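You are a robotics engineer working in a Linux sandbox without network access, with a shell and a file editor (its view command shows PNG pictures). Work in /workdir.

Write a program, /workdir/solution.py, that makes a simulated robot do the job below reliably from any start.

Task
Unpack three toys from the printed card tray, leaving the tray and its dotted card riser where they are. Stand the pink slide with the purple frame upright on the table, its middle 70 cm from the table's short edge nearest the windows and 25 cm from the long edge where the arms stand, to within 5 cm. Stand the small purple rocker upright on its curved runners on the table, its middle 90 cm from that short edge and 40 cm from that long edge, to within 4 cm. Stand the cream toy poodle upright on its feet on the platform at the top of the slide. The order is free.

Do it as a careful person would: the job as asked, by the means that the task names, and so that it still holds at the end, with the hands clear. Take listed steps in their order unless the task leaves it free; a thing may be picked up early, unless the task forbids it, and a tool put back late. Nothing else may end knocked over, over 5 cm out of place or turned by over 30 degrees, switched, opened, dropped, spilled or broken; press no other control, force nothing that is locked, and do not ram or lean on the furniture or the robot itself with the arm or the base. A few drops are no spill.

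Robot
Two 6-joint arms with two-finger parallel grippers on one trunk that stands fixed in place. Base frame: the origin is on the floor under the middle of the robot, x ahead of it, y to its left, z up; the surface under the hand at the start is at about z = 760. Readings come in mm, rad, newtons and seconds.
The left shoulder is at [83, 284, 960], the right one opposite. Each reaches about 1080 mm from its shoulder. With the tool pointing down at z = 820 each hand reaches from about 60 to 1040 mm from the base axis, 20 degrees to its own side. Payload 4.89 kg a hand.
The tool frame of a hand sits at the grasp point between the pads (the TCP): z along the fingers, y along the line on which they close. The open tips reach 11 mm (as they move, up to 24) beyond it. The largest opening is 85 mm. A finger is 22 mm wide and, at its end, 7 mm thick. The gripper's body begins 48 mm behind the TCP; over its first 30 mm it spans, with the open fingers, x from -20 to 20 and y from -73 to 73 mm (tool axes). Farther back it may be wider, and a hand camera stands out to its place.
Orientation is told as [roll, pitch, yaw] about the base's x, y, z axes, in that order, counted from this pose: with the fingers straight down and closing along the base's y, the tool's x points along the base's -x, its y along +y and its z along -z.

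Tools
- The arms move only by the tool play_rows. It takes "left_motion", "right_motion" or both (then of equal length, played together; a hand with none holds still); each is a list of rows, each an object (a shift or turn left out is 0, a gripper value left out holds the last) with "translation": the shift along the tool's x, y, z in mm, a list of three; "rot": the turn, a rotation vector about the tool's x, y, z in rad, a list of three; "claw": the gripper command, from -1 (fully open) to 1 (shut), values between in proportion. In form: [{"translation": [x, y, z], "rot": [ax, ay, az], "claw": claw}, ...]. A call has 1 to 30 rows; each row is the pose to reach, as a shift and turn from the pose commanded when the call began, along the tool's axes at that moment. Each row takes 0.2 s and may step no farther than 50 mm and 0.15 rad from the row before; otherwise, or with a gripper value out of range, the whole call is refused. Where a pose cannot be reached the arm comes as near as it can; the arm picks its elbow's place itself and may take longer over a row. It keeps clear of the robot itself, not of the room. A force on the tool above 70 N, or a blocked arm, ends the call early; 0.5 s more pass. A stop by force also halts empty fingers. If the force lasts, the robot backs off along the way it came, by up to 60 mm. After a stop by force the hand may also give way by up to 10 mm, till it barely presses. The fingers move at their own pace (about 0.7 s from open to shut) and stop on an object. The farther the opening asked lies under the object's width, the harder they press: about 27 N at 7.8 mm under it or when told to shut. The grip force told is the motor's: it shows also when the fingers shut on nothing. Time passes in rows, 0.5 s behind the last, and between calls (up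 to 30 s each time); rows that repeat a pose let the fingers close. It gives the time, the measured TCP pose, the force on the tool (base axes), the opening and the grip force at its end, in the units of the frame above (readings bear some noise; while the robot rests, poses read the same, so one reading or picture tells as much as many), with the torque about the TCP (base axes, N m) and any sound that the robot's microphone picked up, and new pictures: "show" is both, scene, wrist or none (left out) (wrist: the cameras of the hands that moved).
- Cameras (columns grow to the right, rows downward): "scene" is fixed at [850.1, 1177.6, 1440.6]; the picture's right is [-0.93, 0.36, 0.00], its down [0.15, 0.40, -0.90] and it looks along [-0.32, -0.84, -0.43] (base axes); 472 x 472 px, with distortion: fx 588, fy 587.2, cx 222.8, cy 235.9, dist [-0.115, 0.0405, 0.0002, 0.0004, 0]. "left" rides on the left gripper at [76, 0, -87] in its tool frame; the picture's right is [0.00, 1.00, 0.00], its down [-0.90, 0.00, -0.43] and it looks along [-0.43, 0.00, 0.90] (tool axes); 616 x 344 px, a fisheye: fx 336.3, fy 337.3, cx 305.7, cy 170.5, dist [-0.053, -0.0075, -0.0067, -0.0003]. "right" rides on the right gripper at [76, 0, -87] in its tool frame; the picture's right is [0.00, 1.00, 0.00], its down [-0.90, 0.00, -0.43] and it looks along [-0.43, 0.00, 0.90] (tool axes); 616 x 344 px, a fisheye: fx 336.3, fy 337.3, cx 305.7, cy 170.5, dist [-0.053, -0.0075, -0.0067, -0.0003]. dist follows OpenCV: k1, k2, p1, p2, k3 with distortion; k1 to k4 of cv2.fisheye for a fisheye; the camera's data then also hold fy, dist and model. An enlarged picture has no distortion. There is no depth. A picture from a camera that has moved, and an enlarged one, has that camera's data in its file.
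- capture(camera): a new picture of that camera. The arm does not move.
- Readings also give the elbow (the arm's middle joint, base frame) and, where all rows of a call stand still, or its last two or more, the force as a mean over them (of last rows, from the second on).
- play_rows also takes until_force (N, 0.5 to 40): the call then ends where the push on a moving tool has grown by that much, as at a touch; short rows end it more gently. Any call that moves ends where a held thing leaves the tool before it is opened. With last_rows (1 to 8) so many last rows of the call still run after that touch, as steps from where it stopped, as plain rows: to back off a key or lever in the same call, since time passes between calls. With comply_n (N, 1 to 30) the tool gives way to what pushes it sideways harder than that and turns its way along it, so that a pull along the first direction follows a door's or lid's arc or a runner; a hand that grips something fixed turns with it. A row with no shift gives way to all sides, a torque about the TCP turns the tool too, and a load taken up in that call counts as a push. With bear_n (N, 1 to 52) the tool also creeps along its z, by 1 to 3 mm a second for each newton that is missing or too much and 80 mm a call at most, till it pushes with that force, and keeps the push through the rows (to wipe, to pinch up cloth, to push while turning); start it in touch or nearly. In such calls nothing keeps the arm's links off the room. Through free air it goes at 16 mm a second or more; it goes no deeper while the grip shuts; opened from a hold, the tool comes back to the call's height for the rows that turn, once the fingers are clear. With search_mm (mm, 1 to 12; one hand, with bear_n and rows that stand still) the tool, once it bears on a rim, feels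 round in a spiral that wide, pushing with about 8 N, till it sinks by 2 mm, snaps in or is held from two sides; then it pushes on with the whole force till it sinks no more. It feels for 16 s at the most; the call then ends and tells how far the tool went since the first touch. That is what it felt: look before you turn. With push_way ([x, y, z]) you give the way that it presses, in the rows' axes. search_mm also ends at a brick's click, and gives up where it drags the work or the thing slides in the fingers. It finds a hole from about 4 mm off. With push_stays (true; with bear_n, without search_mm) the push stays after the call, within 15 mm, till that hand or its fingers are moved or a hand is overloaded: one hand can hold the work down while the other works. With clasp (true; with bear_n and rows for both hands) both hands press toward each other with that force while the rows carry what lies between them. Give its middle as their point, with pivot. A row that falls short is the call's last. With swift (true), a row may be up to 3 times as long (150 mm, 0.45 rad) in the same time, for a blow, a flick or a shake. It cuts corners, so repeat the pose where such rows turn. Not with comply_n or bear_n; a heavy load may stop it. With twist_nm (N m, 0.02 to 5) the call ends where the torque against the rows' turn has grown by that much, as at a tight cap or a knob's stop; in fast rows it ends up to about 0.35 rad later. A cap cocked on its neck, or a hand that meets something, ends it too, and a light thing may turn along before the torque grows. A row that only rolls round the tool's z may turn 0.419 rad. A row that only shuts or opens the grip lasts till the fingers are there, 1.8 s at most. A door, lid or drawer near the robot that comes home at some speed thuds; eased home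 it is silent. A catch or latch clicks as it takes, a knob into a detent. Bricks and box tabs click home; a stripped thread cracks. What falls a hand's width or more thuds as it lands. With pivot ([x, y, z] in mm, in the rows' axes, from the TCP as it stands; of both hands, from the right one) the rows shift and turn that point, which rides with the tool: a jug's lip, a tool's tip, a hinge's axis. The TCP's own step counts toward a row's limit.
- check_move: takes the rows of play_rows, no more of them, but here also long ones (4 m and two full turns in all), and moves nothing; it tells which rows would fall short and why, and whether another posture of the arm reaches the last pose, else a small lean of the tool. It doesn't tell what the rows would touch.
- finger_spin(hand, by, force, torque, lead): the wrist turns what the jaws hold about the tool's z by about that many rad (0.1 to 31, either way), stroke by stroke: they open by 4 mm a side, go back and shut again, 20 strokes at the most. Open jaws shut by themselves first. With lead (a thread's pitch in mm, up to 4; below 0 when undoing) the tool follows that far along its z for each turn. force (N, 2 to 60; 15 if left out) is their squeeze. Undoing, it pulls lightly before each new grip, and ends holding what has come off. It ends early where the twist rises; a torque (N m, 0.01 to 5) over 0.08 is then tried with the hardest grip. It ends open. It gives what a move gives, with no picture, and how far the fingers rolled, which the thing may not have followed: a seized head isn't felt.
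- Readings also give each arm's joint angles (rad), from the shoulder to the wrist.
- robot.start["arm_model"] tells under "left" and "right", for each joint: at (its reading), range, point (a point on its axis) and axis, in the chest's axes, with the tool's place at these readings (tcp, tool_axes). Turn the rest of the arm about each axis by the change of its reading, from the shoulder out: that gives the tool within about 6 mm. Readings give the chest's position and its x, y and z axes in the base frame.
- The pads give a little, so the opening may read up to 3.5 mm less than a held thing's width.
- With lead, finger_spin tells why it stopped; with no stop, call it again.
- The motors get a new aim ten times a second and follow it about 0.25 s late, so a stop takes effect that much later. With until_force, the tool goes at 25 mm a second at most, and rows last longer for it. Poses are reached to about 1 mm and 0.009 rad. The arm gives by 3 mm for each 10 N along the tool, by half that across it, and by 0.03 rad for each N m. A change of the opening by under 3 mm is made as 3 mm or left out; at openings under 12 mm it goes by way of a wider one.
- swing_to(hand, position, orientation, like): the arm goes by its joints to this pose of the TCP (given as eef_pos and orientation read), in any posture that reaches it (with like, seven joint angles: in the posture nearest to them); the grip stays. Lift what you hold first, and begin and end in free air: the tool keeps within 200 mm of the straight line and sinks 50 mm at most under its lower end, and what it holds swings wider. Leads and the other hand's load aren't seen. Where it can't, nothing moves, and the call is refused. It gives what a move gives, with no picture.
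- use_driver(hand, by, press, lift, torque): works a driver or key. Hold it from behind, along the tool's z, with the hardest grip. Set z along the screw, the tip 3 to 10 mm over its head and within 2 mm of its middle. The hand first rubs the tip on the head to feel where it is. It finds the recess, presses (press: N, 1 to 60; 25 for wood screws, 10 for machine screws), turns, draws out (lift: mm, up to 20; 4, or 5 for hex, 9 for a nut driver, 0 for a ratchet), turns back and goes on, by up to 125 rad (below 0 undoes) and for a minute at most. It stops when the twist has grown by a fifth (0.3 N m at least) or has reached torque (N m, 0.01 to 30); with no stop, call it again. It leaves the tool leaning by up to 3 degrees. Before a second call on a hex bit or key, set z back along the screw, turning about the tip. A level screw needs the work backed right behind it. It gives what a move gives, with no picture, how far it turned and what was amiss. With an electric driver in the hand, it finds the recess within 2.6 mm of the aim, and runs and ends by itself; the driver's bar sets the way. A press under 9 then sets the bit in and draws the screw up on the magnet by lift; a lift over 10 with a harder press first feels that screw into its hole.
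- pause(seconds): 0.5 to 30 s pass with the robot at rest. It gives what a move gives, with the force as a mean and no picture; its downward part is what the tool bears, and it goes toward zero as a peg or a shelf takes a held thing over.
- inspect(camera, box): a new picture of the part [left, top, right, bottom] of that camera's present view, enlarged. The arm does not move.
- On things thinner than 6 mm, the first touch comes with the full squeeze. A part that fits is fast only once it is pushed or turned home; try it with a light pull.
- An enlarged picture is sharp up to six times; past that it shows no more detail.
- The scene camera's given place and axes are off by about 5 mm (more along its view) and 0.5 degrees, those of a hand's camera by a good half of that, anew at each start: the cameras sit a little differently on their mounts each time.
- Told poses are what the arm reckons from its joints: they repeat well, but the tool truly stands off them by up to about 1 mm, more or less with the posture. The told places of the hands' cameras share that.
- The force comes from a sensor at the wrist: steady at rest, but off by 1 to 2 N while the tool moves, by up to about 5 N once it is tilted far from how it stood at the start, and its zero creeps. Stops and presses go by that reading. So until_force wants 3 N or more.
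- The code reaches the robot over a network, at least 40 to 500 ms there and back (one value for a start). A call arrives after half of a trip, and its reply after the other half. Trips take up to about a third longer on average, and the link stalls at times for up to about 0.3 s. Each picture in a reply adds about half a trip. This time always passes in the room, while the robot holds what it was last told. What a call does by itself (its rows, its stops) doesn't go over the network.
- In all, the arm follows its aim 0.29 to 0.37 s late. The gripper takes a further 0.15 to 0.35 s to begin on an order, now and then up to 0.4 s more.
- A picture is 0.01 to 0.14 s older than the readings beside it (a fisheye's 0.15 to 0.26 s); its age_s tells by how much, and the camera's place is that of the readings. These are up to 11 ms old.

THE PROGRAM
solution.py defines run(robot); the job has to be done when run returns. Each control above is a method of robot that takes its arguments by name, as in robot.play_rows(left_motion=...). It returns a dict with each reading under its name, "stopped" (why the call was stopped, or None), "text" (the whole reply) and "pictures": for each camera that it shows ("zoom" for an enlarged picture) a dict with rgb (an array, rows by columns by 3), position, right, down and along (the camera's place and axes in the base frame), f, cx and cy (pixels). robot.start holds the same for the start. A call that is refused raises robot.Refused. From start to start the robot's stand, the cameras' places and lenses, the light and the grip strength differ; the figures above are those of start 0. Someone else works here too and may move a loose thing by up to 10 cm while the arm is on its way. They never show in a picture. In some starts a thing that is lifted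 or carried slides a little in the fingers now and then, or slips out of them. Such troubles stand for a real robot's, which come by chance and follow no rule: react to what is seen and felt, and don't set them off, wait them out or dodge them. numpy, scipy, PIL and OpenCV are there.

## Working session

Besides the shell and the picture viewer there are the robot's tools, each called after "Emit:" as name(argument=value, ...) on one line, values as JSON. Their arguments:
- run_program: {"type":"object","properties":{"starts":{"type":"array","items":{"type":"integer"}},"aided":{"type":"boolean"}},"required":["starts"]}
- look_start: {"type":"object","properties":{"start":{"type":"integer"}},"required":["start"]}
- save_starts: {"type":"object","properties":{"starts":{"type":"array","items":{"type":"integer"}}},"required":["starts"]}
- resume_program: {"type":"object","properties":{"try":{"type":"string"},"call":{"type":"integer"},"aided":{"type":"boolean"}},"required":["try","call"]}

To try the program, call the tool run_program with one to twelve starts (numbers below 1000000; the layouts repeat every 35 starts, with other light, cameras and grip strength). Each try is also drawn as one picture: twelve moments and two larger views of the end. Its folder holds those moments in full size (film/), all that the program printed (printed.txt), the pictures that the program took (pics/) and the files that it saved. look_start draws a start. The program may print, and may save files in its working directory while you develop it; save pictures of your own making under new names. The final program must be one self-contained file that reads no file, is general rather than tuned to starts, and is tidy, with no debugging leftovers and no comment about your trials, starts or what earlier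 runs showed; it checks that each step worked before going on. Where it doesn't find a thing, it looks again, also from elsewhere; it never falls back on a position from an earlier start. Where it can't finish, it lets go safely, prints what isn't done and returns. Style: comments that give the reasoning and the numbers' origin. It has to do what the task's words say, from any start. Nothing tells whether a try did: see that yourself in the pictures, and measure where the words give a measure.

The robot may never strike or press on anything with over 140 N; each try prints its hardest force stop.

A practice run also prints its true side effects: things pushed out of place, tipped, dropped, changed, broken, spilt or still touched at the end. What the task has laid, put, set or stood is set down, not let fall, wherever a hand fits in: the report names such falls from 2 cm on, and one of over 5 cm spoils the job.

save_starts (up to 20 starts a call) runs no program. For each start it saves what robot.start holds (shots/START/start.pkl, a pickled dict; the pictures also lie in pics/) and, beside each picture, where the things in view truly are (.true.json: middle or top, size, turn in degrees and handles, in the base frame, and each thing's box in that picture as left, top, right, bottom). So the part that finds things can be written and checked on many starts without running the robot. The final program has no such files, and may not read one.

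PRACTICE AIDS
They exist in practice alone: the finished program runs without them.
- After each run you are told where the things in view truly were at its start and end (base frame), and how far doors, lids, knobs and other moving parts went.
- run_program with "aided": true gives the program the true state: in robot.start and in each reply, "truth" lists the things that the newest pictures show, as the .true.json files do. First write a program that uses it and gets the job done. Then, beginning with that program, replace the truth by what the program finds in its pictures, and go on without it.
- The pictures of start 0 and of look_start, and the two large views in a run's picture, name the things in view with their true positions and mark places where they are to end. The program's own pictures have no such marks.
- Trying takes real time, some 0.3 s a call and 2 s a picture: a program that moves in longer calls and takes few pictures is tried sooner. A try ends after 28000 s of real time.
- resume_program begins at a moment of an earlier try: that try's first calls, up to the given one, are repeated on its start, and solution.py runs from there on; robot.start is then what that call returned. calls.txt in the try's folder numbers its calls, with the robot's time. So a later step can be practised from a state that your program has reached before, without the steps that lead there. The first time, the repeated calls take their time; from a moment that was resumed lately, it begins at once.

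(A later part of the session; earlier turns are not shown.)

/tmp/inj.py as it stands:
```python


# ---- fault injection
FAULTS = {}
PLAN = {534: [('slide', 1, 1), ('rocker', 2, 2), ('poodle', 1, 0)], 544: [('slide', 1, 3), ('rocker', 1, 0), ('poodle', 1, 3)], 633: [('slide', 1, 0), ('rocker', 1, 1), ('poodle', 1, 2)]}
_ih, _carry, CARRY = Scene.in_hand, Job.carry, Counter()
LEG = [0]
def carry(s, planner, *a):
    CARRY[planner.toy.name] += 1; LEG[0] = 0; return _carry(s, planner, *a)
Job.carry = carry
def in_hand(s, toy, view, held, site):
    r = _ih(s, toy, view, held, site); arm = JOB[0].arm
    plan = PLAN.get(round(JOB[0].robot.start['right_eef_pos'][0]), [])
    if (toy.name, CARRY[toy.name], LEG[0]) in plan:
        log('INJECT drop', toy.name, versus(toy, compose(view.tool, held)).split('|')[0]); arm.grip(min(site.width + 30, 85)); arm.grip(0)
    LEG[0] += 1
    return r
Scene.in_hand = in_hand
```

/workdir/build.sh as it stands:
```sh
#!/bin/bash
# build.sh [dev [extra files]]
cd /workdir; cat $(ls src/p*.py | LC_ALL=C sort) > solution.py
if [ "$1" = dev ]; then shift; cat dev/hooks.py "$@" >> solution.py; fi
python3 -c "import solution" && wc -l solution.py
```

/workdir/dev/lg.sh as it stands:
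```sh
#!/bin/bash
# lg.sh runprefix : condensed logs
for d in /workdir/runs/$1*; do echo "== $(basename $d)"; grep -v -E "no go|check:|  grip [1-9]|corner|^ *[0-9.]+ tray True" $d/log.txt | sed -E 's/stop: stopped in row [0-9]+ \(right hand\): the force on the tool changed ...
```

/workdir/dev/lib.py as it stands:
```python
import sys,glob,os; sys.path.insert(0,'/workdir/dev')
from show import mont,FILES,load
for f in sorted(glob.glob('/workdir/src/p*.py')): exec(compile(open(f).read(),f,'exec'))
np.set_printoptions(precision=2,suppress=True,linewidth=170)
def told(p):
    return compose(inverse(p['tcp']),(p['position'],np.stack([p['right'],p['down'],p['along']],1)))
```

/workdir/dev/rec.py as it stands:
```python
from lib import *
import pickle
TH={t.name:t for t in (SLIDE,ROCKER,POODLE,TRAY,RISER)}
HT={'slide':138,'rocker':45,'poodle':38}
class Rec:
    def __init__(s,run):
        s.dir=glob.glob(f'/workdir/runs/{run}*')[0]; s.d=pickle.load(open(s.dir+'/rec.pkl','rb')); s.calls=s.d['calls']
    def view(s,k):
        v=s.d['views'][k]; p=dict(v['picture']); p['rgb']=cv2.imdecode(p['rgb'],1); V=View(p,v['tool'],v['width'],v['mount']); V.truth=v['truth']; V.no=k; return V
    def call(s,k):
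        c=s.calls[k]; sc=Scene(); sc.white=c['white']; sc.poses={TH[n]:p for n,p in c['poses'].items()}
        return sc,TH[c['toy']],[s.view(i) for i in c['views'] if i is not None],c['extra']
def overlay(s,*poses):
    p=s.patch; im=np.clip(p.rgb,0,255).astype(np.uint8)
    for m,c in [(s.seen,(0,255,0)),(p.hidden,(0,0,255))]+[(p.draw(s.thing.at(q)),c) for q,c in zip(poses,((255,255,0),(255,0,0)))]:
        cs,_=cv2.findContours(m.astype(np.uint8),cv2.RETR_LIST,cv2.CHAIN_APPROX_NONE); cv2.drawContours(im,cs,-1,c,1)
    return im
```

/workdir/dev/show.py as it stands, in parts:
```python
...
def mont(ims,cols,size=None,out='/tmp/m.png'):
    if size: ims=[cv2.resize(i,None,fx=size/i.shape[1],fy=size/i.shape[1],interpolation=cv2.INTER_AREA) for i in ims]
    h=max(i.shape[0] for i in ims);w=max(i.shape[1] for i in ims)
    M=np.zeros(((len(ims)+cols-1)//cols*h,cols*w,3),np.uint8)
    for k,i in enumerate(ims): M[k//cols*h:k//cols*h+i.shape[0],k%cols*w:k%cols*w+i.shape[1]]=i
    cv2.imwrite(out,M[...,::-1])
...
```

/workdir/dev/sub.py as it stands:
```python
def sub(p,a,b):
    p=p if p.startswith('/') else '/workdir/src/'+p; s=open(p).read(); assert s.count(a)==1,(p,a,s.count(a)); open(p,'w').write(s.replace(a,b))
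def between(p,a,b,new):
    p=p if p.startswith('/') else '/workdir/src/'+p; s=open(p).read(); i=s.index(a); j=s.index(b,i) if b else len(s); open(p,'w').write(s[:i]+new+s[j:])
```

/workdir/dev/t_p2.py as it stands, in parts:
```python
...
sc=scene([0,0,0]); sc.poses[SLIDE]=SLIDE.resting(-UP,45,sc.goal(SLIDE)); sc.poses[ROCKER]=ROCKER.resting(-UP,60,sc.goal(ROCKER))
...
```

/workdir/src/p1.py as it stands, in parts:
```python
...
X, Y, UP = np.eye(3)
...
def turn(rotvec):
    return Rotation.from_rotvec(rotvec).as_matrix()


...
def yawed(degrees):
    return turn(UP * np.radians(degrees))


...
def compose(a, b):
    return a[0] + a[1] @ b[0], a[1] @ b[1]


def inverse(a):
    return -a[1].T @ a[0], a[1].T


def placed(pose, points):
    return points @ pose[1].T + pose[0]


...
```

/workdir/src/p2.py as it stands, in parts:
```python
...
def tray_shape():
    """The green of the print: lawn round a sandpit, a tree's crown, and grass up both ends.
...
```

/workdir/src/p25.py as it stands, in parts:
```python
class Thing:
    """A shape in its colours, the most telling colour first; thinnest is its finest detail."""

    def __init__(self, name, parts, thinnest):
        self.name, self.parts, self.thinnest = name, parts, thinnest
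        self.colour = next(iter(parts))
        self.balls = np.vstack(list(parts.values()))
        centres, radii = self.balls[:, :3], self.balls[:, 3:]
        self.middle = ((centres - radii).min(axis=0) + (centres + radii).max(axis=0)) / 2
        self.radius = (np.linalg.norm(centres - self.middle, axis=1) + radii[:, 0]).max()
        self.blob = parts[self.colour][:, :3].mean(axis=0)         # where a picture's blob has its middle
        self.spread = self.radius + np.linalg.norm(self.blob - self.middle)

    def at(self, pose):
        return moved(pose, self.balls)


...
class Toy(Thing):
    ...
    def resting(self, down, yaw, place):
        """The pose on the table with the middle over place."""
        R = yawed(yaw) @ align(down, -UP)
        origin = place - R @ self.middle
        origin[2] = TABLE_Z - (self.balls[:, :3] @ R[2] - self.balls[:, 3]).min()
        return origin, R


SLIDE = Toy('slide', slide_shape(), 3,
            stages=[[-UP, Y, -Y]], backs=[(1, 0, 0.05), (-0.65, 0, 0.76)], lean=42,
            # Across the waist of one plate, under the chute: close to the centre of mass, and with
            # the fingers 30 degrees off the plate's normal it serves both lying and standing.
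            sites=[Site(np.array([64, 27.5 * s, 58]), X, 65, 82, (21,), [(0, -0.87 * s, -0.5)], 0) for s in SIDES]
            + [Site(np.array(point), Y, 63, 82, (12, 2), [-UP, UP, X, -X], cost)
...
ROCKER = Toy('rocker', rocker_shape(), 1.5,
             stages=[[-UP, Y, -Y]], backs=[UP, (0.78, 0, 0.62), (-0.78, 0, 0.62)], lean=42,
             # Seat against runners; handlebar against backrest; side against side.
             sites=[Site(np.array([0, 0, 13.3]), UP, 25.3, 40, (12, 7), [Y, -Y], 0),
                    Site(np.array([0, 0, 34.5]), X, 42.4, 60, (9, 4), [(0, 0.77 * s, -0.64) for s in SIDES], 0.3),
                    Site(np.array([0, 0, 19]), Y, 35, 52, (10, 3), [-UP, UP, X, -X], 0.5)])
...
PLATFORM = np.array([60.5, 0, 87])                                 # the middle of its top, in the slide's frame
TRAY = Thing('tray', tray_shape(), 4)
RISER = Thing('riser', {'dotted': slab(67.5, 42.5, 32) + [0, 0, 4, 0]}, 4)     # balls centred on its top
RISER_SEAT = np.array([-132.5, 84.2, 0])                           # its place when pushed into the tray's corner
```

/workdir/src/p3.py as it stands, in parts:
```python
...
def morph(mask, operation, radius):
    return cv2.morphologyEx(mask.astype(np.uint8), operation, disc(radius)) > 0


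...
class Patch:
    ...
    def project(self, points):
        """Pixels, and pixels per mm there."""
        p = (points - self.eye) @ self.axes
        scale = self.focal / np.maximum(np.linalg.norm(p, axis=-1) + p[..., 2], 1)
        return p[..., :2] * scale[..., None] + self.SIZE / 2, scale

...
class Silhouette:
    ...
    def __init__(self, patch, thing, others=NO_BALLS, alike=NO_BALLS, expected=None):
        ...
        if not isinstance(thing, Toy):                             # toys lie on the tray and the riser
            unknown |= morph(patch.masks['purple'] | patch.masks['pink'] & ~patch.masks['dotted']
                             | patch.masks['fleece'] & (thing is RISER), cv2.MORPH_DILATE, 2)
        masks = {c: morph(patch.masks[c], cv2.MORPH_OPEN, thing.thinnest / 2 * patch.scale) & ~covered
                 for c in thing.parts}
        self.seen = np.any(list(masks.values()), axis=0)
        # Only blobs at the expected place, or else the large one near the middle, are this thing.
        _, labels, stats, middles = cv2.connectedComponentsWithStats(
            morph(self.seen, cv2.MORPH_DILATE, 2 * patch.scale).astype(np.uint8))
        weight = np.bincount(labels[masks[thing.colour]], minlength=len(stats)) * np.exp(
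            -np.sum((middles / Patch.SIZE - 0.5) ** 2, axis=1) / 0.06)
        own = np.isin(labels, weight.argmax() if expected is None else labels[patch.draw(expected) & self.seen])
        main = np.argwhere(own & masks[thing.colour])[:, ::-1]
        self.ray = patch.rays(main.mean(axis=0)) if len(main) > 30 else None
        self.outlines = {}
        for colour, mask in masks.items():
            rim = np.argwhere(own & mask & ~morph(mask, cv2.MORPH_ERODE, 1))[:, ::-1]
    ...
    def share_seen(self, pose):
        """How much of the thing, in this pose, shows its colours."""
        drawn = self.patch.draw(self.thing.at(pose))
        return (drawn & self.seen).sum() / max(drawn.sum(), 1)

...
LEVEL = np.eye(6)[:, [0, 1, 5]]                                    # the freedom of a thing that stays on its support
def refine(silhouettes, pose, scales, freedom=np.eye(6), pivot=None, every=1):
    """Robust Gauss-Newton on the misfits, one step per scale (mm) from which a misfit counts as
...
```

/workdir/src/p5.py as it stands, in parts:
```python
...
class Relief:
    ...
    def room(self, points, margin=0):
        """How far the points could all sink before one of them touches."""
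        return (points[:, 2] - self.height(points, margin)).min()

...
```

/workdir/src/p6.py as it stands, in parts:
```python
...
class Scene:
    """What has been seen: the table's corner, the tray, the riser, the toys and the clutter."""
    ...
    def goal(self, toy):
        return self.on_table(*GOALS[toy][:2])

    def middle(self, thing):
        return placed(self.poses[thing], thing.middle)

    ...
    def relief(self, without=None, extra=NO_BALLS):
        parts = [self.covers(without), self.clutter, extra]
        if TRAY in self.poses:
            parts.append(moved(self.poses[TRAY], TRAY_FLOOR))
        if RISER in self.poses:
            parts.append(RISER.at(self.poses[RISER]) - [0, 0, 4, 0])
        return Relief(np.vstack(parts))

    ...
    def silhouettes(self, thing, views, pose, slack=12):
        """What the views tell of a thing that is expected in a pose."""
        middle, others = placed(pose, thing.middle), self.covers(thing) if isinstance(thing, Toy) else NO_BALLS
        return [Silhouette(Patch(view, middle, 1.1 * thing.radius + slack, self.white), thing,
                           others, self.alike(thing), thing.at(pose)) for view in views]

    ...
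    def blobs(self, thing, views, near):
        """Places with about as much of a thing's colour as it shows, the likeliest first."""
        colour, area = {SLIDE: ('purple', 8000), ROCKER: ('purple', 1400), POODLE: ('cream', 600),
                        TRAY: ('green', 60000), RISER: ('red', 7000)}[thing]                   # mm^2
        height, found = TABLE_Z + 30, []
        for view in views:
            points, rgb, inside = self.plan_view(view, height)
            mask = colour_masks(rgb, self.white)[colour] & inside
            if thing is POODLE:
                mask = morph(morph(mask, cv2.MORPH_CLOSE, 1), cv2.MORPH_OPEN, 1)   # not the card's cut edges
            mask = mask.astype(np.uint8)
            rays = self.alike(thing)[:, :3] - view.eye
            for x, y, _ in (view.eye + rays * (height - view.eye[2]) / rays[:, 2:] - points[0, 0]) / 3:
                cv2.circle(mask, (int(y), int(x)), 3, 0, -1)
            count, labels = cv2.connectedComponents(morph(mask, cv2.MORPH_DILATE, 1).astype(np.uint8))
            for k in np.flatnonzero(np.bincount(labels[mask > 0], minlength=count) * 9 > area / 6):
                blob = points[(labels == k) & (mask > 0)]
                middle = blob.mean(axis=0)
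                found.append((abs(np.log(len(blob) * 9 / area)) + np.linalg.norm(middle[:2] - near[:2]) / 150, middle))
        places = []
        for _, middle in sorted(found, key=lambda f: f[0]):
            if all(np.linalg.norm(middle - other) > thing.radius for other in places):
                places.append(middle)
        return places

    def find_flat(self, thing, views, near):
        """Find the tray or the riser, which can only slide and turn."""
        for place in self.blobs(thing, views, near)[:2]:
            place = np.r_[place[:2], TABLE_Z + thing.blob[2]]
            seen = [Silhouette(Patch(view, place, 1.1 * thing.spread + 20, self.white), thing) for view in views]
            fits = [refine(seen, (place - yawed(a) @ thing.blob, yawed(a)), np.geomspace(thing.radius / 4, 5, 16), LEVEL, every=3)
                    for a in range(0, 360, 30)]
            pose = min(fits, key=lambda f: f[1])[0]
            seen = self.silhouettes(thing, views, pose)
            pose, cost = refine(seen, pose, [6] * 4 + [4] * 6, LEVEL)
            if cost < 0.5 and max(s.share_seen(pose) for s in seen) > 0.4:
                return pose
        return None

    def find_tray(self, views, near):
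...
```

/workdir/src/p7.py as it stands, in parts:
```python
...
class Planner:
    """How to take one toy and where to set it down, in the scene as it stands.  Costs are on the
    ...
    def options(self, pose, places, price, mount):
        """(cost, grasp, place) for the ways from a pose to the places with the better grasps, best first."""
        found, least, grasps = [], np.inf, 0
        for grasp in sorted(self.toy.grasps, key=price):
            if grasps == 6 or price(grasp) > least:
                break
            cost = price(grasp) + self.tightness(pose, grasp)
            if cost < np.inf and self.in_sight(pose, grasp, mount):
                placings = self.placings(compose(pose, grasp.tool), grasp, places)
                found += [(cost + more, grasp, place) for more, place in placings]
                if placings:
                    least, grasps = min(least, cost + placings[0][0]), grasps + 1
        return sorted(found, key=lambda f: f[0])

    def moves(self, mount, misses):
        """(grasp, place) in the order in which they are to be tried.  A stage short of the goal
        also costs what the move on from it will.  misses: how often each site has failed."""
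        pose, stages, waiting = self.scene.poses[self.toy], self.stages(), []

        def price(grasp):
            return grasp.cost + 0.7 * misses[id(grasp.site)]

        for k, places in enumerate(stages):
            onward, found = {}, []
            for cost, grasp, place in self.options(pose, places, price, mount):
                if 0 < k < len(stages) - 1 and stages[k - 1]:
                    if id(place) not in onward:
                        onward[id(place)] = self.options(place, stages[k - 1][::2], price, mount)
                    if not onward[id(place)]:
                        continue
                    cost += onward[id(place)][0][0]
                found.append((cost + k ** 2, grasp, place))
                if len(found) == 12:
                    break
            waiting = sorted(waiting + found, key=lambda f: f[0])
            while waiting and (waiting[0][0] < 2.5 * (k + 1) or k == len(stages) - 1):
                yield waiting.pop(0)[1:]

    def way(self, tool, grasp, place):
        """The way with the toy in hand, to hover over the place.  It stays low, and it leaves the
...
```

View /tmp/m.png

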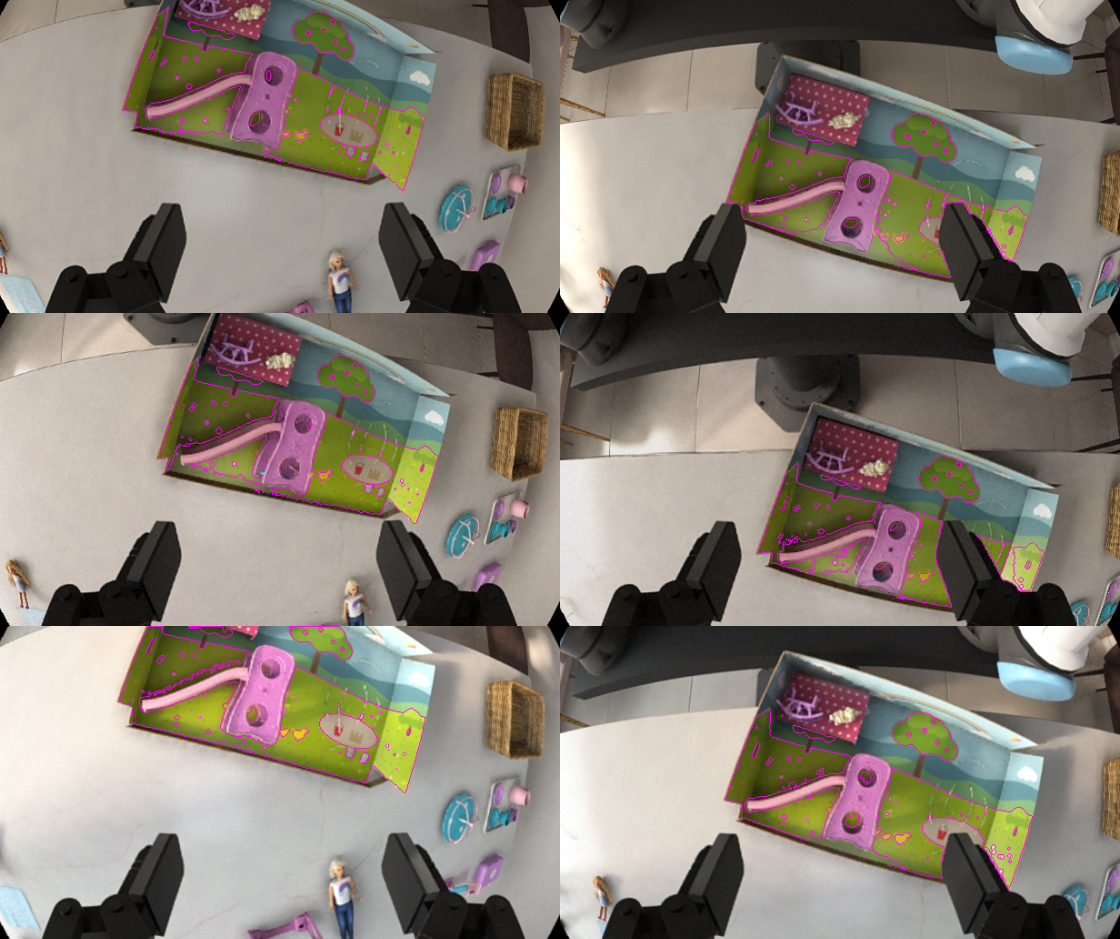

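```bash
cd /workdir/dev; python3 - <<'E'
from sub import *
sub('p25.py','''    """A shape in its colours, the most telling colour first; thinnest is its finest detail."""

    def __init__(self, name, parts, thinnest):
        self.name, self.parts, self.thinnest = name, parts, thinnest''','''    """A shape in its colours, the most telling colour first.  thinnest: its finest detail;
    parted: the widest gap by which something may part its colour in a picture."""

    def __init__(self, name, parts, thinnest, parted=4):
        self.name, self.parts, self.thinnest, self.parted = name, parts, thinnest, parted''')
sub('p25.py',"TRAY = Thing('tray', tray_shape(), 4)","TRAY = Thing('tray', tray_shape(), 4, parted=110)                  # the slide lies across the lawn")
sub('p25.py',"[0, 0, 4, 0]}, 4)     # balls centred on its top","[0, 0, 4, 0]}, 4, parted=40)     # balls centred on its top")
sub('p3.py',"morph(self.seen, cv2.MORPH_DILATE, 2 * patch.scale)","morph(self.seen, cv2.MORPH_DILATE, thing.parted / 2 * patch.scale)")
sub('p6.py',"cv2.connectedComponents(morph(mask, cv2.MORPH_DILATE, 1).astype(np.uint8))","cv2.connectedComponents(morph(mask, cv2.MORPH_DILATE, thing.parted / 6).astype(np.uint8))")
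E
cat > t_sv.py <<'E'
from rec import *
import lib,sys
C=[]; _r=refine
def rf(*a,**k):
    r=_r(*a,**k); C.append(r[1]); return r
lib.refine=rf
_ff=Scene.find_flat
def ff(s,thing,views,near):
    p=_ff(s,thing,views,near); print(' ',thing.name,'c%.2f'%C[-1],p and (p[0][:2].round(),round(np.degrees(np.arctan2(p[1][1,0],p[1][0,0])),1),'sh%.2f'%max(x.share_seen(p) for x in s.silhouettes(thing,views,p))),end=''); return p
Scene.find_flat=ff
for d in sorted(glob.glob('/workdir/runs/*/rec.pkl')):
    run=d.split('/')[-2]
    if len(sys.argv)>1 and not run.startswith(tuple(sys.argv[1:])): continue
    R=Rec(run); views=[R.view(k) for k in range(5)]; sc=Scene()
    table=np.median(np.vstack([v.picture['rgb'][100:200,200:420].reshape(-1,3) for v in views[:3]]),axis=0); sc.white=table/table[1]
    print(run,end=''); print(sc.find_tray(views[-2:],views[-1].eye))
E
python3 t_sv.py; cat t_p2.py
```

```text
011_start0  tray c0.27 (array([377., 253.]), np.float64(72.3), 'sh0.72')  riser c0.01 (array([254., 150.]), np.float64(72.3), 'sh0.64')True
012_start1  tray c0.25 (array([378., 205.]), np.float64(72.3), 'sh0.72')  riser c0.01 (array([257., 101.]), np.float64(-108.8), 'sh0.63')True
012_start4  tray c0.27 (array([431., 259.]), np.float64(72.0), 'sh0.70')  riser c0.02 (array([306., 155.]), np.float64(71.3), 'sh0.65')True
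012_start5  tray c0.28 (array([381., 249.]), np.float64(72.4), 'sh0.73')  riser c0.01 (array([258., 147.]), np.float64(71.3), 'sh0.62')True
013_start20  tray c0.28 (array([381., 209.]), np.float64(72.2), 'sh0.72')  riser c0.01 (array([258., 105.]), np.float64(71.1), 'sh0.56')True
013_start21  tray c0.29 (array([427., 211.]), np.float64(71.4), 'sh0.71')  riser c0.02 (array([306., 106.]), np.float64(-108.3), 'sh0.64')True
013_start22  tray c0.29 (array([480., 256.]), np.float64(71.9), 'sh0.66')  riser c0.02 (array([358., 153.]), np.float64(-107.8), 'sh0.73')True
from t_plan import *
sc=scene([0,0,0]); sc.poses[SLIDE]=SLIDE.resting(-UP,45,sc.goal(SLIDE)); sc.poses[ROCKER]=ROCKER.resting(-UP,60,sc.goal(ROCKER))
import sys
for toy in [{'p':POODLE,'r':ROCKER,'s':SLIDE}[c] for c in sys.argv[1]]:
  keep=sc.poses[toy]
  for k,down in enumerate(toy.rests):
    for y in (0,120,240):
        sc.poses[toy]=toy.resting(down,y,np.array([480,-30,760.]) if toy is not SLIDE else np.array([500,-150,760.])); t0=time.time(); seq=[]
        for it in range(4):
            pl=Planner(sc,toy,goals(sc,toy)); ok=False
            for g,place in pl.moves(MOUNT,collections.Counter()):
                tool=compose(sc.poses[toy],g.tool); w=pl.way(tool,g,place)
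                wi=route(sc.relief(),upright_tool(tool[0]+[0,-50,250],0),backed(tool),g.site.opening,40)
                if w and wi: ok=True; break
            if not ok: seq.append('NONE'); break
            done=any(place is p for p in pl.goals)
            seq.append('s%d c%.1f e%d>%d t%.1f/%.1f %s'%([id(s) for s in toy.sites].index(id(g.site)),g.cost,90-angle(tool[1][:,2],-UP),90-angle(place[1]@g.tool[1][:,2],-UP),pl.tightness(sc.poses[toy],g),pl.tightness(place,g),'GOAL' if done else (-place[1][2]).round(1))); sc.poses[toy]=place
            d=-place[1][2]
            if max(toy.rests@d)<.99: n=max([r for r in toy.rests if abs(r[1])>.9],key=lambda r:r@d); R=align(place[1]@n,-UP)@place[1]; sc.poses[toy]=toy.resting(n,yaw(R@align(n,-UP).T),placed(place,toy.middle))
            if done: break
        print(toy.name,k,y,' | '.join(seq),'%.0fs'%(time.time()-t0),flush=True)
  sc.poses[toy]=keep
```

```bash
cd /workdir/dev; python3 - <<'E'
from rec import *
R=Rec('013_start20'); sc,toy,V,ex=R.call(7); _,_,W,_=R.call(11)
mont([v.picture['rgb'] for v in V+W],4,380)
E
```

```text
(no output)
```

View /tmp/m.png

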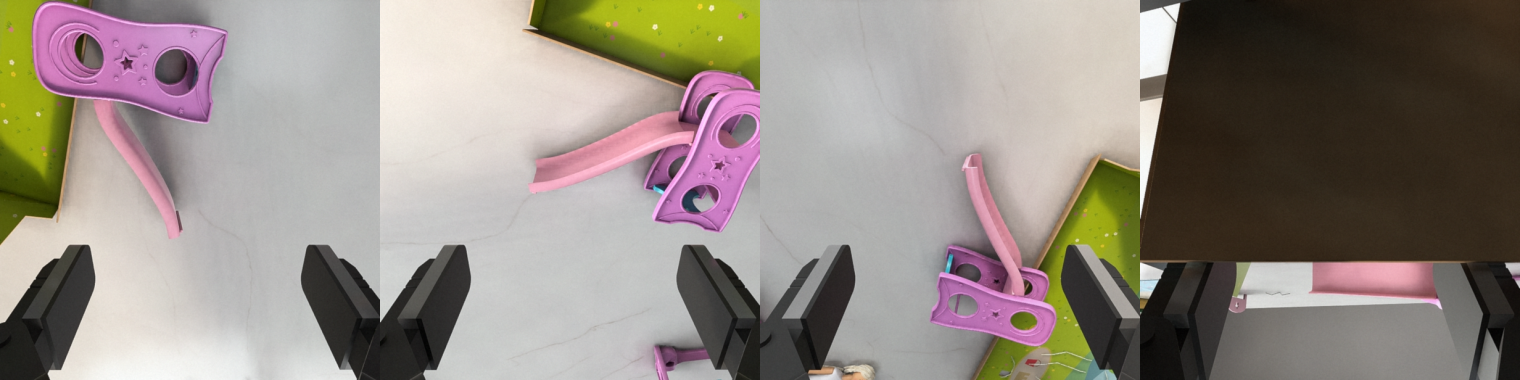

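```bash
cd /workdir/dev; grep -E "tray" ../runs/013_start20/log.txt | cut -c1-170; cat > t_a.py <<'E'
from rec import *
import collections
R=Rec('013_start20'); sc,toy,V,ex=R.call(11); v=V[0]; T=inverse(sc.poses[TRAY])
print('eye',placed(T,v.eye),'tcp',placed(T,v.tool[0]),'z',T[1]@v.tool[1][:,2],'x',T[1]@v.tool[1][:,0],'rocker',placed(T,sc.middle(ROCKER)))
L=np.linspace(v.eye,sc.middle(ROCKER),80)[:-6]; rel=sc.relief(ROCKER); print(rel.room(L)); 
l=placed(T,L); k=np.abs(l[:,1]-137).argmin(); print(l[k])
im=v.picture['rgb'].copy()
for z in (85,95,105):
  for p in v.project(placed(sc.poses[TRAY],np.array([[a,137,z] for a in range(-212,0,2)]))): cv2.circle(im,tuple(np.clip(p,-99,999).astype(int).tolist()),2,(255,255*(z==95),0),-1)
cv2.circle(im,tuple(v.project(sc.middle(ROCKER)[None])[0].astype(int).tolist()),6,(0,255,0),2)
ims=[im]
sc,toy,V,ex=R.call(10)
for v in V:
  im=v.picture['rgb'].copy()
  for z in (95,):
    for p in v.project(placed(sc.poses[TRAY],np.array([[a,137,z] for a in range(-212,100,6)]+[[-212-19*t,137-244*t,95-19*t] for t in np.arange(0,1,.03)]))): cv2.circle(im,tuple(np.clip(p,-99,999).astype(int).tolist()),2,(255,255,0),-1)
  ims.append(im)
mont(ims,4,380)
E
python3 t_a.py
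```

```text
  26.1 tray True [(array([385.5, 221.7]), 72, [377.0, 203.0, 808.0]), (array([258.1, 105.2]), 71, [256.0, 103.0, 777.0])]
  49.0 tray True [(array([377.9, 200.2]), 71, [377.0, 203.0, 808.0]), (array([254.8, 102.8]), 71, [256.0, 103.0, 777.0])]
 142.5 tray True [(array([498.6, 212.3]), -112, [377.0, 203.0, 808.0]), (array([256. , 102.4]), -108, [257.0, 103.0, 777.0])]
eye [ 233.85 -338.02  115.66] tcp [ 222.23 -223.44  101.7 ] z [-0.05  0.65 -0.76] x [ 0.06 -0.75 -0.65] rocker [ 217.98 -166.85   49.8 ]
22.801723223745967
[ 219.18 -179.85   54.8 ]
```

View /tmp/m.png

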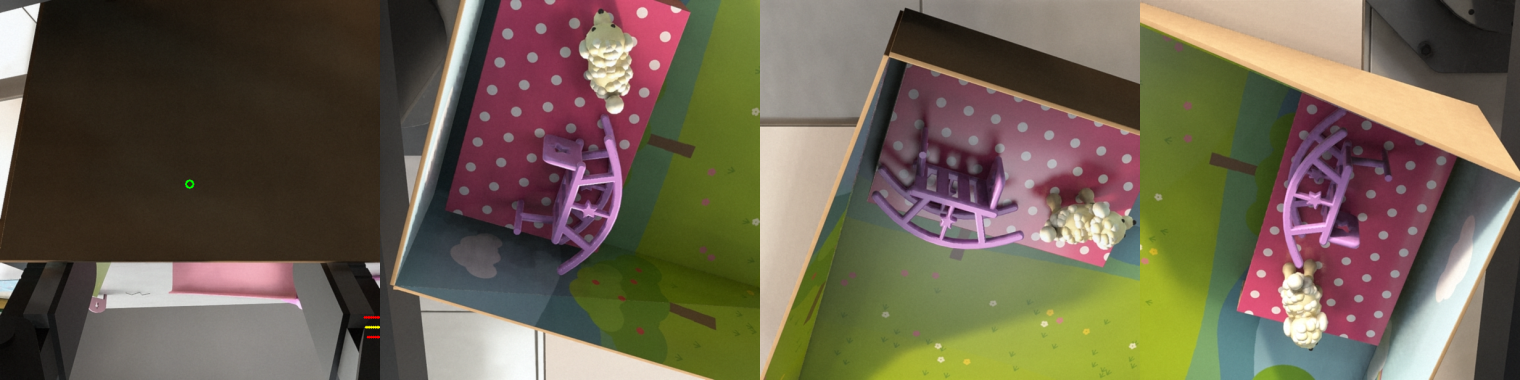

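```bash
cd /workdir/dev; cat t_plan.py | head -20; cat > t_a.py <<'E'
from rec import *
import collections,time
R=Rec('013_start20'); sc,toy,V,ex=R.call(8); n=R.calls[7]['views'][-1]
views=[R.view(n+1),R.view(n+2)]; sc.poses[TRAY]=R.call(7)[0].poses[TRAY]
for t in (TRAY,RISER): sc.poses.pop(t)
print(sc.find_tray(views,np.array([400,200,0])),[(sc.poses[t][0],np.degrees(np.arctan2(sc.poses[t][1][1,0],sc.poses[t][1][0,0]))) for t in (TRAY,RISER)])
sc.corner=(np.array([250,-950,760.]),np.eye(3)); sc.clutter=R.d['clutter']
mount=R.d['views'][n]['mount']
pl=Planner(sc,SLIDE,[SLIDE.resting(-UP,y,sc.goal(SLIDE)) for y in range(0,360,15)])
for i,(g,place) in zip(range(3),pl.moves(mount,collections.Counter())):
    tool=compose(sc.poses[SLIDE],g.tool); w=pl.way(tool,g,place); print(g.cost,g.site.point,-place[1][2],len(w))
E
python3 t_a.py
```

```text
from lib import *
import time, collections
def lying(c,H,yaw):
    R=yawed(yaw); R=np.stack([R[:,0],-UP,R[:,1]],1); return np.array(c,float)-R[:,2]*H/2,R
def scene(off):
    off=np.array(off,float); sc=Scene(); sc.corner=(off+[250,-900,760],np.eye(3))
    sc.poses[TRAY]=(off+[377,253,760],yawed(72)); sc.poses[RISER]=(off+[256,153,760],yawed(72))
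    sc.poses[SLIDE]=lying(off+[388,148,794],138,72); sc.poses[ROCKER]=lying(off+[260,120,809],45,72)
    sc.poses[POODLE]=(off+[278,186,792],yawed(100)); return sc
MOUNT=(np.array([76.,0,-87]),np.array([[0,1,0],[-.902,0,-.4316],[-.4316,0,.902]]).T)
def goals(sc,toy):
    if toy in GOALS: return [toy.resting(-UP,y,sc.goal(toy)) for y in range(0,360,15)]
    return [compose(sc.poses[SLIDE],(PLATFORM,yawed(y))) for y in (0,180)]
def desc(toy,g): return 'site%d c%.2f z%s x%s'%([id(s) for s in toy.sites].index(id(g.site)),g.cost,g.tool[1][:,2].round(2),g.tool[1][:,0].round(1))
def yaw(R): return round(np.degrees(np.arctan2(R[1,0],R[0,0])))
if __name__=='__main__':
  for off in ([0,0,0],[100,-50,0]):
    sc=scene(off)
    for toy in (SLIDE,ROCKER,ROCKER,POODLE):
        t0=time.time(); pl=Planner(sc,toy,goals(sc,toy))
True [(array([377.02, 201.96, 760.  ]), np.float64(71.83539533687056)), (array([255.71, 102.32, 760.  ]), np.float64(71.83539533687056))]
0.0 [ 64.  -27.5  58. ] [-0. -0. -1.] 23
0.0 [ 64.  -27.5  58. ] [-0. -0. -1.] 21
0.0 [ 64.  -27.5  58. ] [-0. -0. -1.] 21
```

```bash
cd /workdir/dev; python3 - <<'E'
from sub import *
sub('p6.py','''        """Find the tray or the riser, which can only slide and turn."""
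''','''        """Find the tray or the riser, which can only slide and turn, and once found not by much."""
        turns = ([yawed(a) @ self.poses[thing][1] for a in (-30, 0, 30)] if thing in self.poses
                 else [yawed(a) for a in range(0, 360, 30)])
''')
sub('p6.py','''            fits = [refine(seen, (place - yawed(a) @ thing.blob, yawed(a)), np.geomspace(thing.radius / 4, 5, 16), LEVEL, every=3)
                    for a in range(0, 360, 30)]''','''            fits = [refine(seen, (place - R @ thing.blob, R), np.geomspace(thing.radius / 4, 5, 16), LEVEL, every=3)
                    for R in turns]''')
sub('p7.py','''misses: how often each site has failed."""''','''misses: how often each site has failed; one that
        has failed four times is given up, lest the tries push things out of place."""''')
sub('p7.py',"            return grasp.cost + 0.7 * misses[id(grasp.site)]","            return grasp.cost + 0.7 * misses[id(grasp.site)] if misses[id(grasp.site)] < 4 else np.inf")
sub('p7.py',"if grasps == 6 or price(grasp) > least:","if grasps == 6 or price(grasp) >= least:")
E
python3 t_sv.py 013 | cut -c1-150; cd ..; ./build.sh dev /tmp/inj.py
```

```text
013_start20  tray c0.28 (array([381., 209.]), np.float64(72.2), 'sh0.72')  riser c0.01 (array([258., 105.]), np.float64(71.1), 'sh0.56')True
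013_start21  tray c0.29 (array([427., 211.]), np.float64(71.4), 'sh0.71')  riser c0.02 (array([306., 106.]), np.float64(-108.3), 'sh0.64')True
013_start22  tray c0.29 (array([480., 256.]), np.float64(71.9), 'sh0.66')  riser c0.02 (array([358., 153.]), np.float64(-107.8), 'sh0.73')True
1559 solution.py
```

Emit:
run_program(starts=[20,21,22], aided=true)

```text
start 20: the program ran to its end; ended at 1033 s after 532 calls; force stops 0; side effects: puppy tipped; picture: runs/014_start20/film.png
truly, at the start (base frame, mm): toy rocker middle [260.0, 70.0, 809.0], turned 72.0 degrees; marble table centre top [680.0, 60.0, 760.0], turned 90.0 degrees; toy slide middle [388.0, 98.0, 794.0], turned 72.0 degrees; marble table window end top [600.0, -480.0, 760.0], turned 90.0 degrees; toy poodle middle [278.0, 136.0, 811.0], turned -80.0 degrees; slide platform top [390.0, 161.0, 794.0], turned 72.0 degrees; big doll head middle [746.0, 322.0, 775.0], turned to -0.0 degrees (shut 0.0, open 50.0); tray front tab middle [573.0, 402.0, 774.0], turned to 38.0 degrees (shut 0.0, open 85.0); red dress doll head middle [873.0, 220.0, 870.0], turned to 0.3 degrees (shut 0.0, open 50.0); big doll left arm middle [814.0, 370.0, 773.0], turned to -2.0 degrees (shut 0.0, open 170.0); big doll middle [817.0, 343.0, 775.0], turned 103.0 degrees; red dress doll right arm middle [895.0, 207.0, 876.0], turned to 45.5 degrees (shut 0.0, open 170.0); big doll right arm middle [827.0, 317.0, 772.0], turned to -4.0 degrees (shut 0.0, open 170.0); cut plastic tie middle [511.0, 321.0, 765.0], turned 90.0 degrees; red dress doll left arm middle [896.0, 224.0, 849.0], turned to 44.2 degrees (shut 0.0, open 170.0); red dress doll middle [889.0, 208.0, 858.0], turned 84.0 degrees
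truly, at the end (base frame, mm): toy rocker middle [652.0, -70.0, 783.0], turned 62.0 degrees; marble table centre top [680.0, 60.0, 760.0], turned 90.0 degrees; toy slide middle [493.0, -257.0, 829.0], turned 19.0 degrees; marble table window end top [600.0, -480.0, 760.0], turned 90.0 degrees; toy poodle middle [660.0, 112.0, 770.0], turned 67.0 degrees; slide platform top [551.0, -238.0, 847.0], turned 19.0 degrees; red dress doll head middle [873.0, 220.0, 870.0], turned to 0.3 degrees (shut 0.0, open 50.0); red dress doll right arm middle [895.0, 207.0, 876.0], turned to 45.5 degrees (shut 0.0, open 170.0); tray front flap middle [512.0, 169.0, 771.0], turned to 13.9 degrees (shut 0.0, open 85.0); red dress doll middle [889.0, 208.0, 858.0], turned 84.0 degrees; toy swing middle [901.0, 200.0, 865.0], turned 100.0 degrees; red dress doll right leg middle [921.0, 191.0, 858.0], turned to 66.0 degrees (shut 0.0, open 90.0); red dress doll left arm middle [896.0, 224.0, 849.0], turned to 44.2 degrees (shut 0.0, open 170.0); red dress doll left leg middle [918.0, 188.0, 837.0], turned to 25.0 degrees (shut 0.0, open 90.0); swing seat middle [910.0, 194.0, 829.0], turned to 5.1 degrees (shut 0.0, open 45.0); big doll head middle [746.0, 322.0, 775.0], turned to -0.0 degrees (shut 0.0, open 50.0)
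truly, parts that move: big doll head turns from 0 (shut) to 50 (open) degrees: -0 at the start, -0 to -0 on the way, -0 at the end; tray front tab turns from 0 (shut) to 85 (open) degrees: 38 at the start, 38 to 38 on the way, 38 at the end; red dress doll head turns from 0 (shut) to 50 (open) degrees: 0.3 at the start, 0.3 to 0.3 on the way, 0.3 at the end; big doll left arm turns from 0 (shut) to 170 (open) degrees: -2 at the start, -2 to -2 on the way, -2 at the end; red dress doll right arm turns from 0 (shut) to 170 (open) degrees: 45.5 at the start, 45.5 to 45.5 on the way, 45.5 at the end; big doll right arm turns from 0 (shut) to 170 (open) degrees: -4 at the start, -4 to -4 on the way, -4 at the end; red dress doll left arm turns from 0 (shut) to 170 (open) degrees: 44.2 at the start, 44.2 to 44.2 on the way, 44.2 at the end; blue dress doll head turns from 0 (shut) to 50 (open) degrees: 0.9 at the start, 0.9 to 0.9 on the way, 0.9 at the end
Not in place: poodle

start 21: the program ran to its end; ended at 911 s after 426 calls; force stops 0; side effects: puppy tipped; puppy was dropped, not set down; picture: runs/014_start21/film.png
truly, at the start (base frame, mm): toy rocker middle [310.0, 70.0, 809.0], turned 72.0 degrees; marble table centre top [730.0, 60.0, 760.0], turned 90.0 degrees; toy slide middle [438.0, 98.0, 794.0], turned 72.0 degrees; marble table window end top [650.0, -480.0, 760.0], turned 90.0 degrees; toy poodle middle [328.0, 136.0, 811.0], turned -80.0 degrees; slide platform top [440.0, 161.0, 794.0], turned 72.0 degrees; cut plastic tie middle [468.0, 297.0, 765.0], turned 90.0 degrees; cut plastic tie middle [479.0, 324.0, 765.0], turned 90.0 degrees; printed card tray middle [427.0, 203.0, 808.0], turned 72.0 degrees; cut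 plastic tie middle [473.0, 359.0, 765.0], turned 90.0 degrees; tray front flap middle [563.0, 169.0, 771.0], turned to 14.0 degrees (shut 0.0, open 85.0); tray side flap middle [500.0, 450.0, 792.0], turned to 41.0 degrees (shut 0.0, open 85.0); cut plastic tie middle [493.0, 390.0, 765.0], turned 90.0 degrees; cut plastic tie middle [399.0, 370.0, 765.0], turned 90.0 degrees; tray corner tab middle [364.0, 474.0, 817.0], turned to 30.0 degrees (shut 0.0, open 85.0); tray front tab middle [623.0, 402.0, 774.0], turned to 38.0 degrees (shut 0.0, open 85.0)
truly, at the end (base frame, mm): toy rocker middle [705.0, -51.0, 783.0], turned 30.0 degrees; marble table centre top [730.0, 60.0, 760.0], turned 90.0 degrees; toy slide middle [551.0, -250.0, 829.0], turned 30.0 degrees; marble table window end top [650.0, -480.0, 760.0], turned 90.0 degrees; toy poodle middle [605.0, -131.0, 770.0], turned -66.0 degrees; slide platform top [604.0, -220.0, 847.0], turned 30.0 degrees; blue dress doll head middle [673.0, -450.0, 774.0], turned to 0.9 degrees (shut 0.0, open 50.0); blue dress doll left arm middle [709.0, -434.0, 769.0], turned to -18.9 degrees (shut 0.0, open 170.0); blue dress doll left hair lock middle [693.0, -436.0, 762.0], turned to 0.0 degrees (shut 0.0, open 80.0); blue dress doll left hair lock end middle [713.0, -430.0, 763.0], turned to -0.0 degrees (shut 0.0, open 130.0); blue dress doll left leg middle [747.0, -442.0, 784.0], turned to 37.0 degrees (shut 0.0, open 90.0); blue dress doll middle [710.0, -450.0, 773.0], turned 90.0 degrees; blue dress doll right leg middle [746.0, -458.0, 785.0], turned to 39.0 degrees (shut 0.0, open 90.0); blue dress doll right arm middle [709.0, -466.0, 769.0], turned to -18.7 degrees (shut 0.0, open 170.0); blue dress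 doll right hair lock middle [693.0, -470.0, 762.0], turned to -0.0 degrees (shut 0.0, open 80.0); blue dress doll right hair lock end middle [715.0, -484.0, 763.0], turned to 0.0 degrees (shut 0.0, open 130.0)
truly, parts that move: tray front flap turns from 0 (shut) to 85 (open) degrees: 14 at the start, 14 to 14 on the way, 14 at the end; tray side flap turns from 0 (shut) to 85 (open) degrees: 41 at the start, 41 to 41.1 on the way, 41.1 at the end; tray corner tab turns from 0 (shut) to 85 (open) degrees: 30 at the start, 30 to 30 on the way, 30 at the end; tray front tab turns from 0 (shut) to 85 (open) degrees: 38 at the start, 38 to 38 on the way, 38 at the end; blue dress doll head turns from 0 (shut) to 50 (open) degrees: 0.9 at the start, 0.9 to 0.9 on the way, 0.9 at the end; blue dress doll right hair lock end turns from 0 (shut) to 130 (open) degrees: 0 at the start, 0 to 0 on the way, 0 at the end; blue dress doll right leg turns from 0 (shut) to 90 (open) degrees: 39 at the start, 39 to 39 on the way, 39 at the end; blue dress doll right arm turns from 0 (shut) to 170 (open) degrees: -18.7 at the start, -18.7 to -18.7 on the way, -18.7 at the end
Not in place: poodle

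start 22: the program ran to its end; ended at 1488 s after 820 calls; force stops 0; side effects: puppy tipped; picture: runs/014_start22/film.png
truly, at the start (base frame, mm): toy rocker middle [360.0, 120.0, 809.0], turned 72.0 degrees; marble table centre top [780.0, 110.0, 760.0], turned 90.0 degrees; toy slide middle [488.0, 148.0, 794.0], turned 72.0 degrees; marble table window end top [700.0, -430.0, 760.0], turned 90.0 degrees; toy poodle middle [378.0, 186.0, 811.0], turned -80.0 degrees; slide platform top [490.0, 211.0, 794.0], turned 72.0 degrees; tray side flap middle [550.0, 500.0, 792.0], turned to 41.0 degrees (shut 0.0, open 85.0); tray front tab middle [673.0, 452.0, 774.0], turned to 38.0 degrees (shut 0.0, open 85.0); cut plastic tie middle [543.0, 440.0, 765.0], turned 90.0 degrees; cut plastic tie middle [523.0, 409.0, 765.0], turned 90.0 degrees; cut plastic tie middle [529.0, 374.0, 765.0], turned 90.0 degrees; cut plastic tie middle [518.0, 347.0, 765.0], turned 90.0 degrees; tray corner tab middle [414.0, 524.0, 817.0], turned to 30.0 degrees (shut 0.0, open 85.0); cut plastic tie middle [449.0, 420.0, 765.0], turned 90.0 degrees; tray front flap middle [613.0, 219.0, 771.0], turned to 14.0 degrees (shut 0.0, open 85.0); blue dress doll head middle [723.0, -400.0, 774.0], turned to 0.9 degrees (shut 0.0, open 50.0)
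truly, at the end (base frame, mm): toy rocker middle [741.0, 6.0, 783.0], turned 30.0 degrees; marble table centre top [780.0, 110.0, 760.0], turned 90.0 degrees; toy slide middle [593.0, -197.0, 829.0], turned 30.0 degrees; marble table window end top [700.0, -430.0, 760.0], turned 90.0 degrees; toy poodle middle [784.0, 165.0, 770.0], turned 60.0 degrees; slide platform top [645.0, -167.0, 847.0], turned 30.0 degrees; tray front flap middle [613.0, 219.0, 771.0], turned to 14.0 degrees (shut 0.0, open 85.0); red dress doll head middle [973.0, 270.0, 870.0], turned to 0.3 degrees (shut 0.0, open 50.0); red dress doll right arm middle [995.0, 257.0, 876.0], turned to 45.5 degrees (shut 0.0, open 170.0); red dress doll middle [989.0, 258.0, 858.0], turned 84.0 degrees; toy swing middle [1001.0, 250.0, 865.0], turned 100.0 degrees; red dress doll left arm middle [996.0, 274.0, 849.0], turned to 44.2 degrees (shut 0.0, open 170.0); red dress doll right leg middle [1021.0, 241.0, 858.0], turned to 66.0 degrees (shut 0.0, open 90.0); big doll head middle [846.0, 372.0, 775.0], turned to -0.0 degrees (shut 0.0, open 50.0); red dress doll left leg middle [1018.0, 238.0, 837.0], turned to 25.0 degrees (shut 0.0, open 90.0); swing seat middle [1010.0, 244.0, 829.0], turned to 5.1 degrees (shut 0.0, open 45.0)
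truly, parts that move: tray side flap turns from 0 (shut) to 85 (open) degrees: 41 at the start, 41 to 41.1 on the way, 41.1 at the end; tray front tab turns from 0 (shut) to 85 (open) degrees: 38 at the start, 38 to 38 on the way, 38 at the end; tray corner tab turns from 0 (shut) to 85 (open) degrees: 30 at the start, 30 to 30 on the way, 30 at the end; tray front flap turns from 0 (shut) to 85 (open) degrees: 14 at the start, 14 to 14 on the way, 14 at the end; blue dress doll head turns from 0 (shut) to 50 (open) degrees: 0.9 at the start, 0.9 to 0.9 on the way, 0.9 at the end; blue dress doll left arm turns from 0 (shut) to 170 (open) degrees: -18.9 at the start, -18.9 to -18.9 on the way, -18.9 at the end; blue dress doll left hair lock turns from 0 (shut) to 80 (open) degrees: 0 at the start, 0 to 0 on the way, 0 at the end; blue dress doll left hair lock end turns from 0 (shut) to 130 (open) degrees: -0 at the start, -0 to -0 on the way, -0 at the end
Not in place: poodle
```

```bash
cd /workdir; for s in 20 21; do dev/lg.sh 014_start$s 125 | awk '/INJECT drop poodle/{f=1} f' | grep -v -E "identify.*(slide|rocker)" | head -42; echo; done
```

```text
 460.0 INJECT drop poodle [279 137 826] y100 t0 
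 464.0 grip 0 -> 16.8 41.0 z 844.4
 465.3 #262 stop: stopped in row 4 (right hand): the held thing left the tool; F [-0.3, 0.1, 0.1] at [336.8, 118.7, 835.7]
 489.6 identify @33 poodle 3 c0.14 [279 128 803] y66 t95 | err [0 0 0] y-1 t95/96
 517.4 confirm @34 poodle c0.09 [278 128 803] y68 t95 | err [-1 0 0] y+1 t95/96
 522.3 grip 0 -> 18.8 40.8 z 823.2
 526.1 PICK poodle site 3 z [-2. -9. -4.] x [-1. -4. 9.] c1.0 False
 559.6 identify @35 poodle 3 c0.51 [273 133 803] y18 t95 | err [0 1 0] y-1 t95/96
 579.3 confirm @36 poodle c0.11 [273 132 803] y17 t95 | err [0 0 0] y-2 t95/96
 584.7 grip 0 -> 28.3 41.1 z 825.8
 589.2 PICK poodle site 3 z [ -2. -10. -1.] x [ 0. 1. -10.] c1.5 False
 607.8 identify @37 poodle 3 c0.16 [276 132 803] y-11 t95 | err [1 1 0] y+0 t95/96
 620.7 confirm @38 poodle c0.11 [276 130 803] y-12 t95 | err [ 1 -1 0] y-1 t95/96
 625.4 grip 0 -> 28.1 41.0 z 821.5
 625.4 PICK poodle site 2 z [ -2. -10. 0.] x [10. -2. 0.] c2.6 True
 626.8 in_hand @39 same w 28.1 [276 131 825] y-11 t95 | err [1 1 0] y+4 t95/100
 630.2 in_hand @40 same w 28.1 [439 76 804] y-11 t96 | err [1 1 0] y+4 t96/101
 633.4 in_hand @41 same w 28.1 [594 78 793] y-12 t95 | err [1 1 1] y+4 t95/101
 635.2 in_hand @42 same w 28.1 [645 97 793] y-12 t95 | err [1 1 0] y+4 t95/101
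 639.8 #345 touch F [0.2, 0.1, 1.3] at [635.2, 100.9, 790.0]
 639.8 SET poodle True [646 97 772] y-12 t95 
 678.7 identify @43 poodle 3 c0.11 [646 97 771] y-15 t95 | err [0 0 1] y-1 t95/96
 687.7 confirm @44 poodle c0.08 [645 97 771] y-14 t95 | err [-1 0 1] y+0 t95/96
 692.4 grip 0 -> 18.4 41.3 z 789.7
 696.0 PICK poodle site 3 z [-2. -9. -4.] x [-1. -4. 9.] c1.0 False
 725.6 identify @45 poodle 3 c0.44 [650 107 771] y-63 t95 | err [1 0 1] y+0 t95/96
 736.3 confirm @46 poodle c0.11 [649 106 771] y-62 t95 | err [ 0 -1 1] y+1 t95/96
 741.8 grip 0 -> 19.2 40.8 z 788.2
 745.4 PICK poodle site 3 z [-2. -9. -4.] x [-1. -4. 9.] c1.0 False
 770.8 identify @47 poodle 3 c0.41 [660 112 771] y-115 t95 | err [0 0 1] y-2 t95/96
 770.8 NO MOVE poodle
 855.2 identify @50 poodle 3 c0.14 [660 112 771] y-114 t95 | err [0 0 1] y-1 t95/96
 855.2 NO MOVE poodle
 939.2 identify @53 poodle 3 c0.14 [660 112 771] y-114 t95 | err [0 0 1] y-1 t95/96
 939.2 NO MOVE poodle
1023.1 identify @56 poodle 3 c0.14 [660 112 771] y-114 t95 | err [0 0 1] y-1 t95/96
1023.1 NO MOVE poodle
1033.2 end cpu 113

 465.6 INJECT drop poodle [ 598 -170 932] y41 t0 
 468.1 #228 heard: thud
 470.3 grip 0 -> 0.0 30.5 z 946.2
 494.6 identify @37 poodle 3 c0.03 NONE at [ 603.2 -220.4 867. ]
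 540.2 identify @38 poodle 3 c0.11 [ 604 -130 771] y113 t95 | err [-1 1 1] y-1 t95/96
 601.9 NO MOVE poodle
 704.9 identify @43 poodle 3 c0.10 [ 604 -130 771] y112 t95 | err [-1 1 1] y-2 t95/96
 704.9 NO MOVE poodle
 803.7 identify @46 poodle 3 c0.08 [ 605 -130 771] y112 t95 | err [0 1 1] y-2 t95/96
 803.7 NO MOVE poodle
 906.5 identify @49 poodle 3 c0.10 [ 604 -130 771] y113 t95 | err [-1 1 1] y-1 t95/96
 906.5 NO MOVE poodle
 910.4 end cpu 54
```

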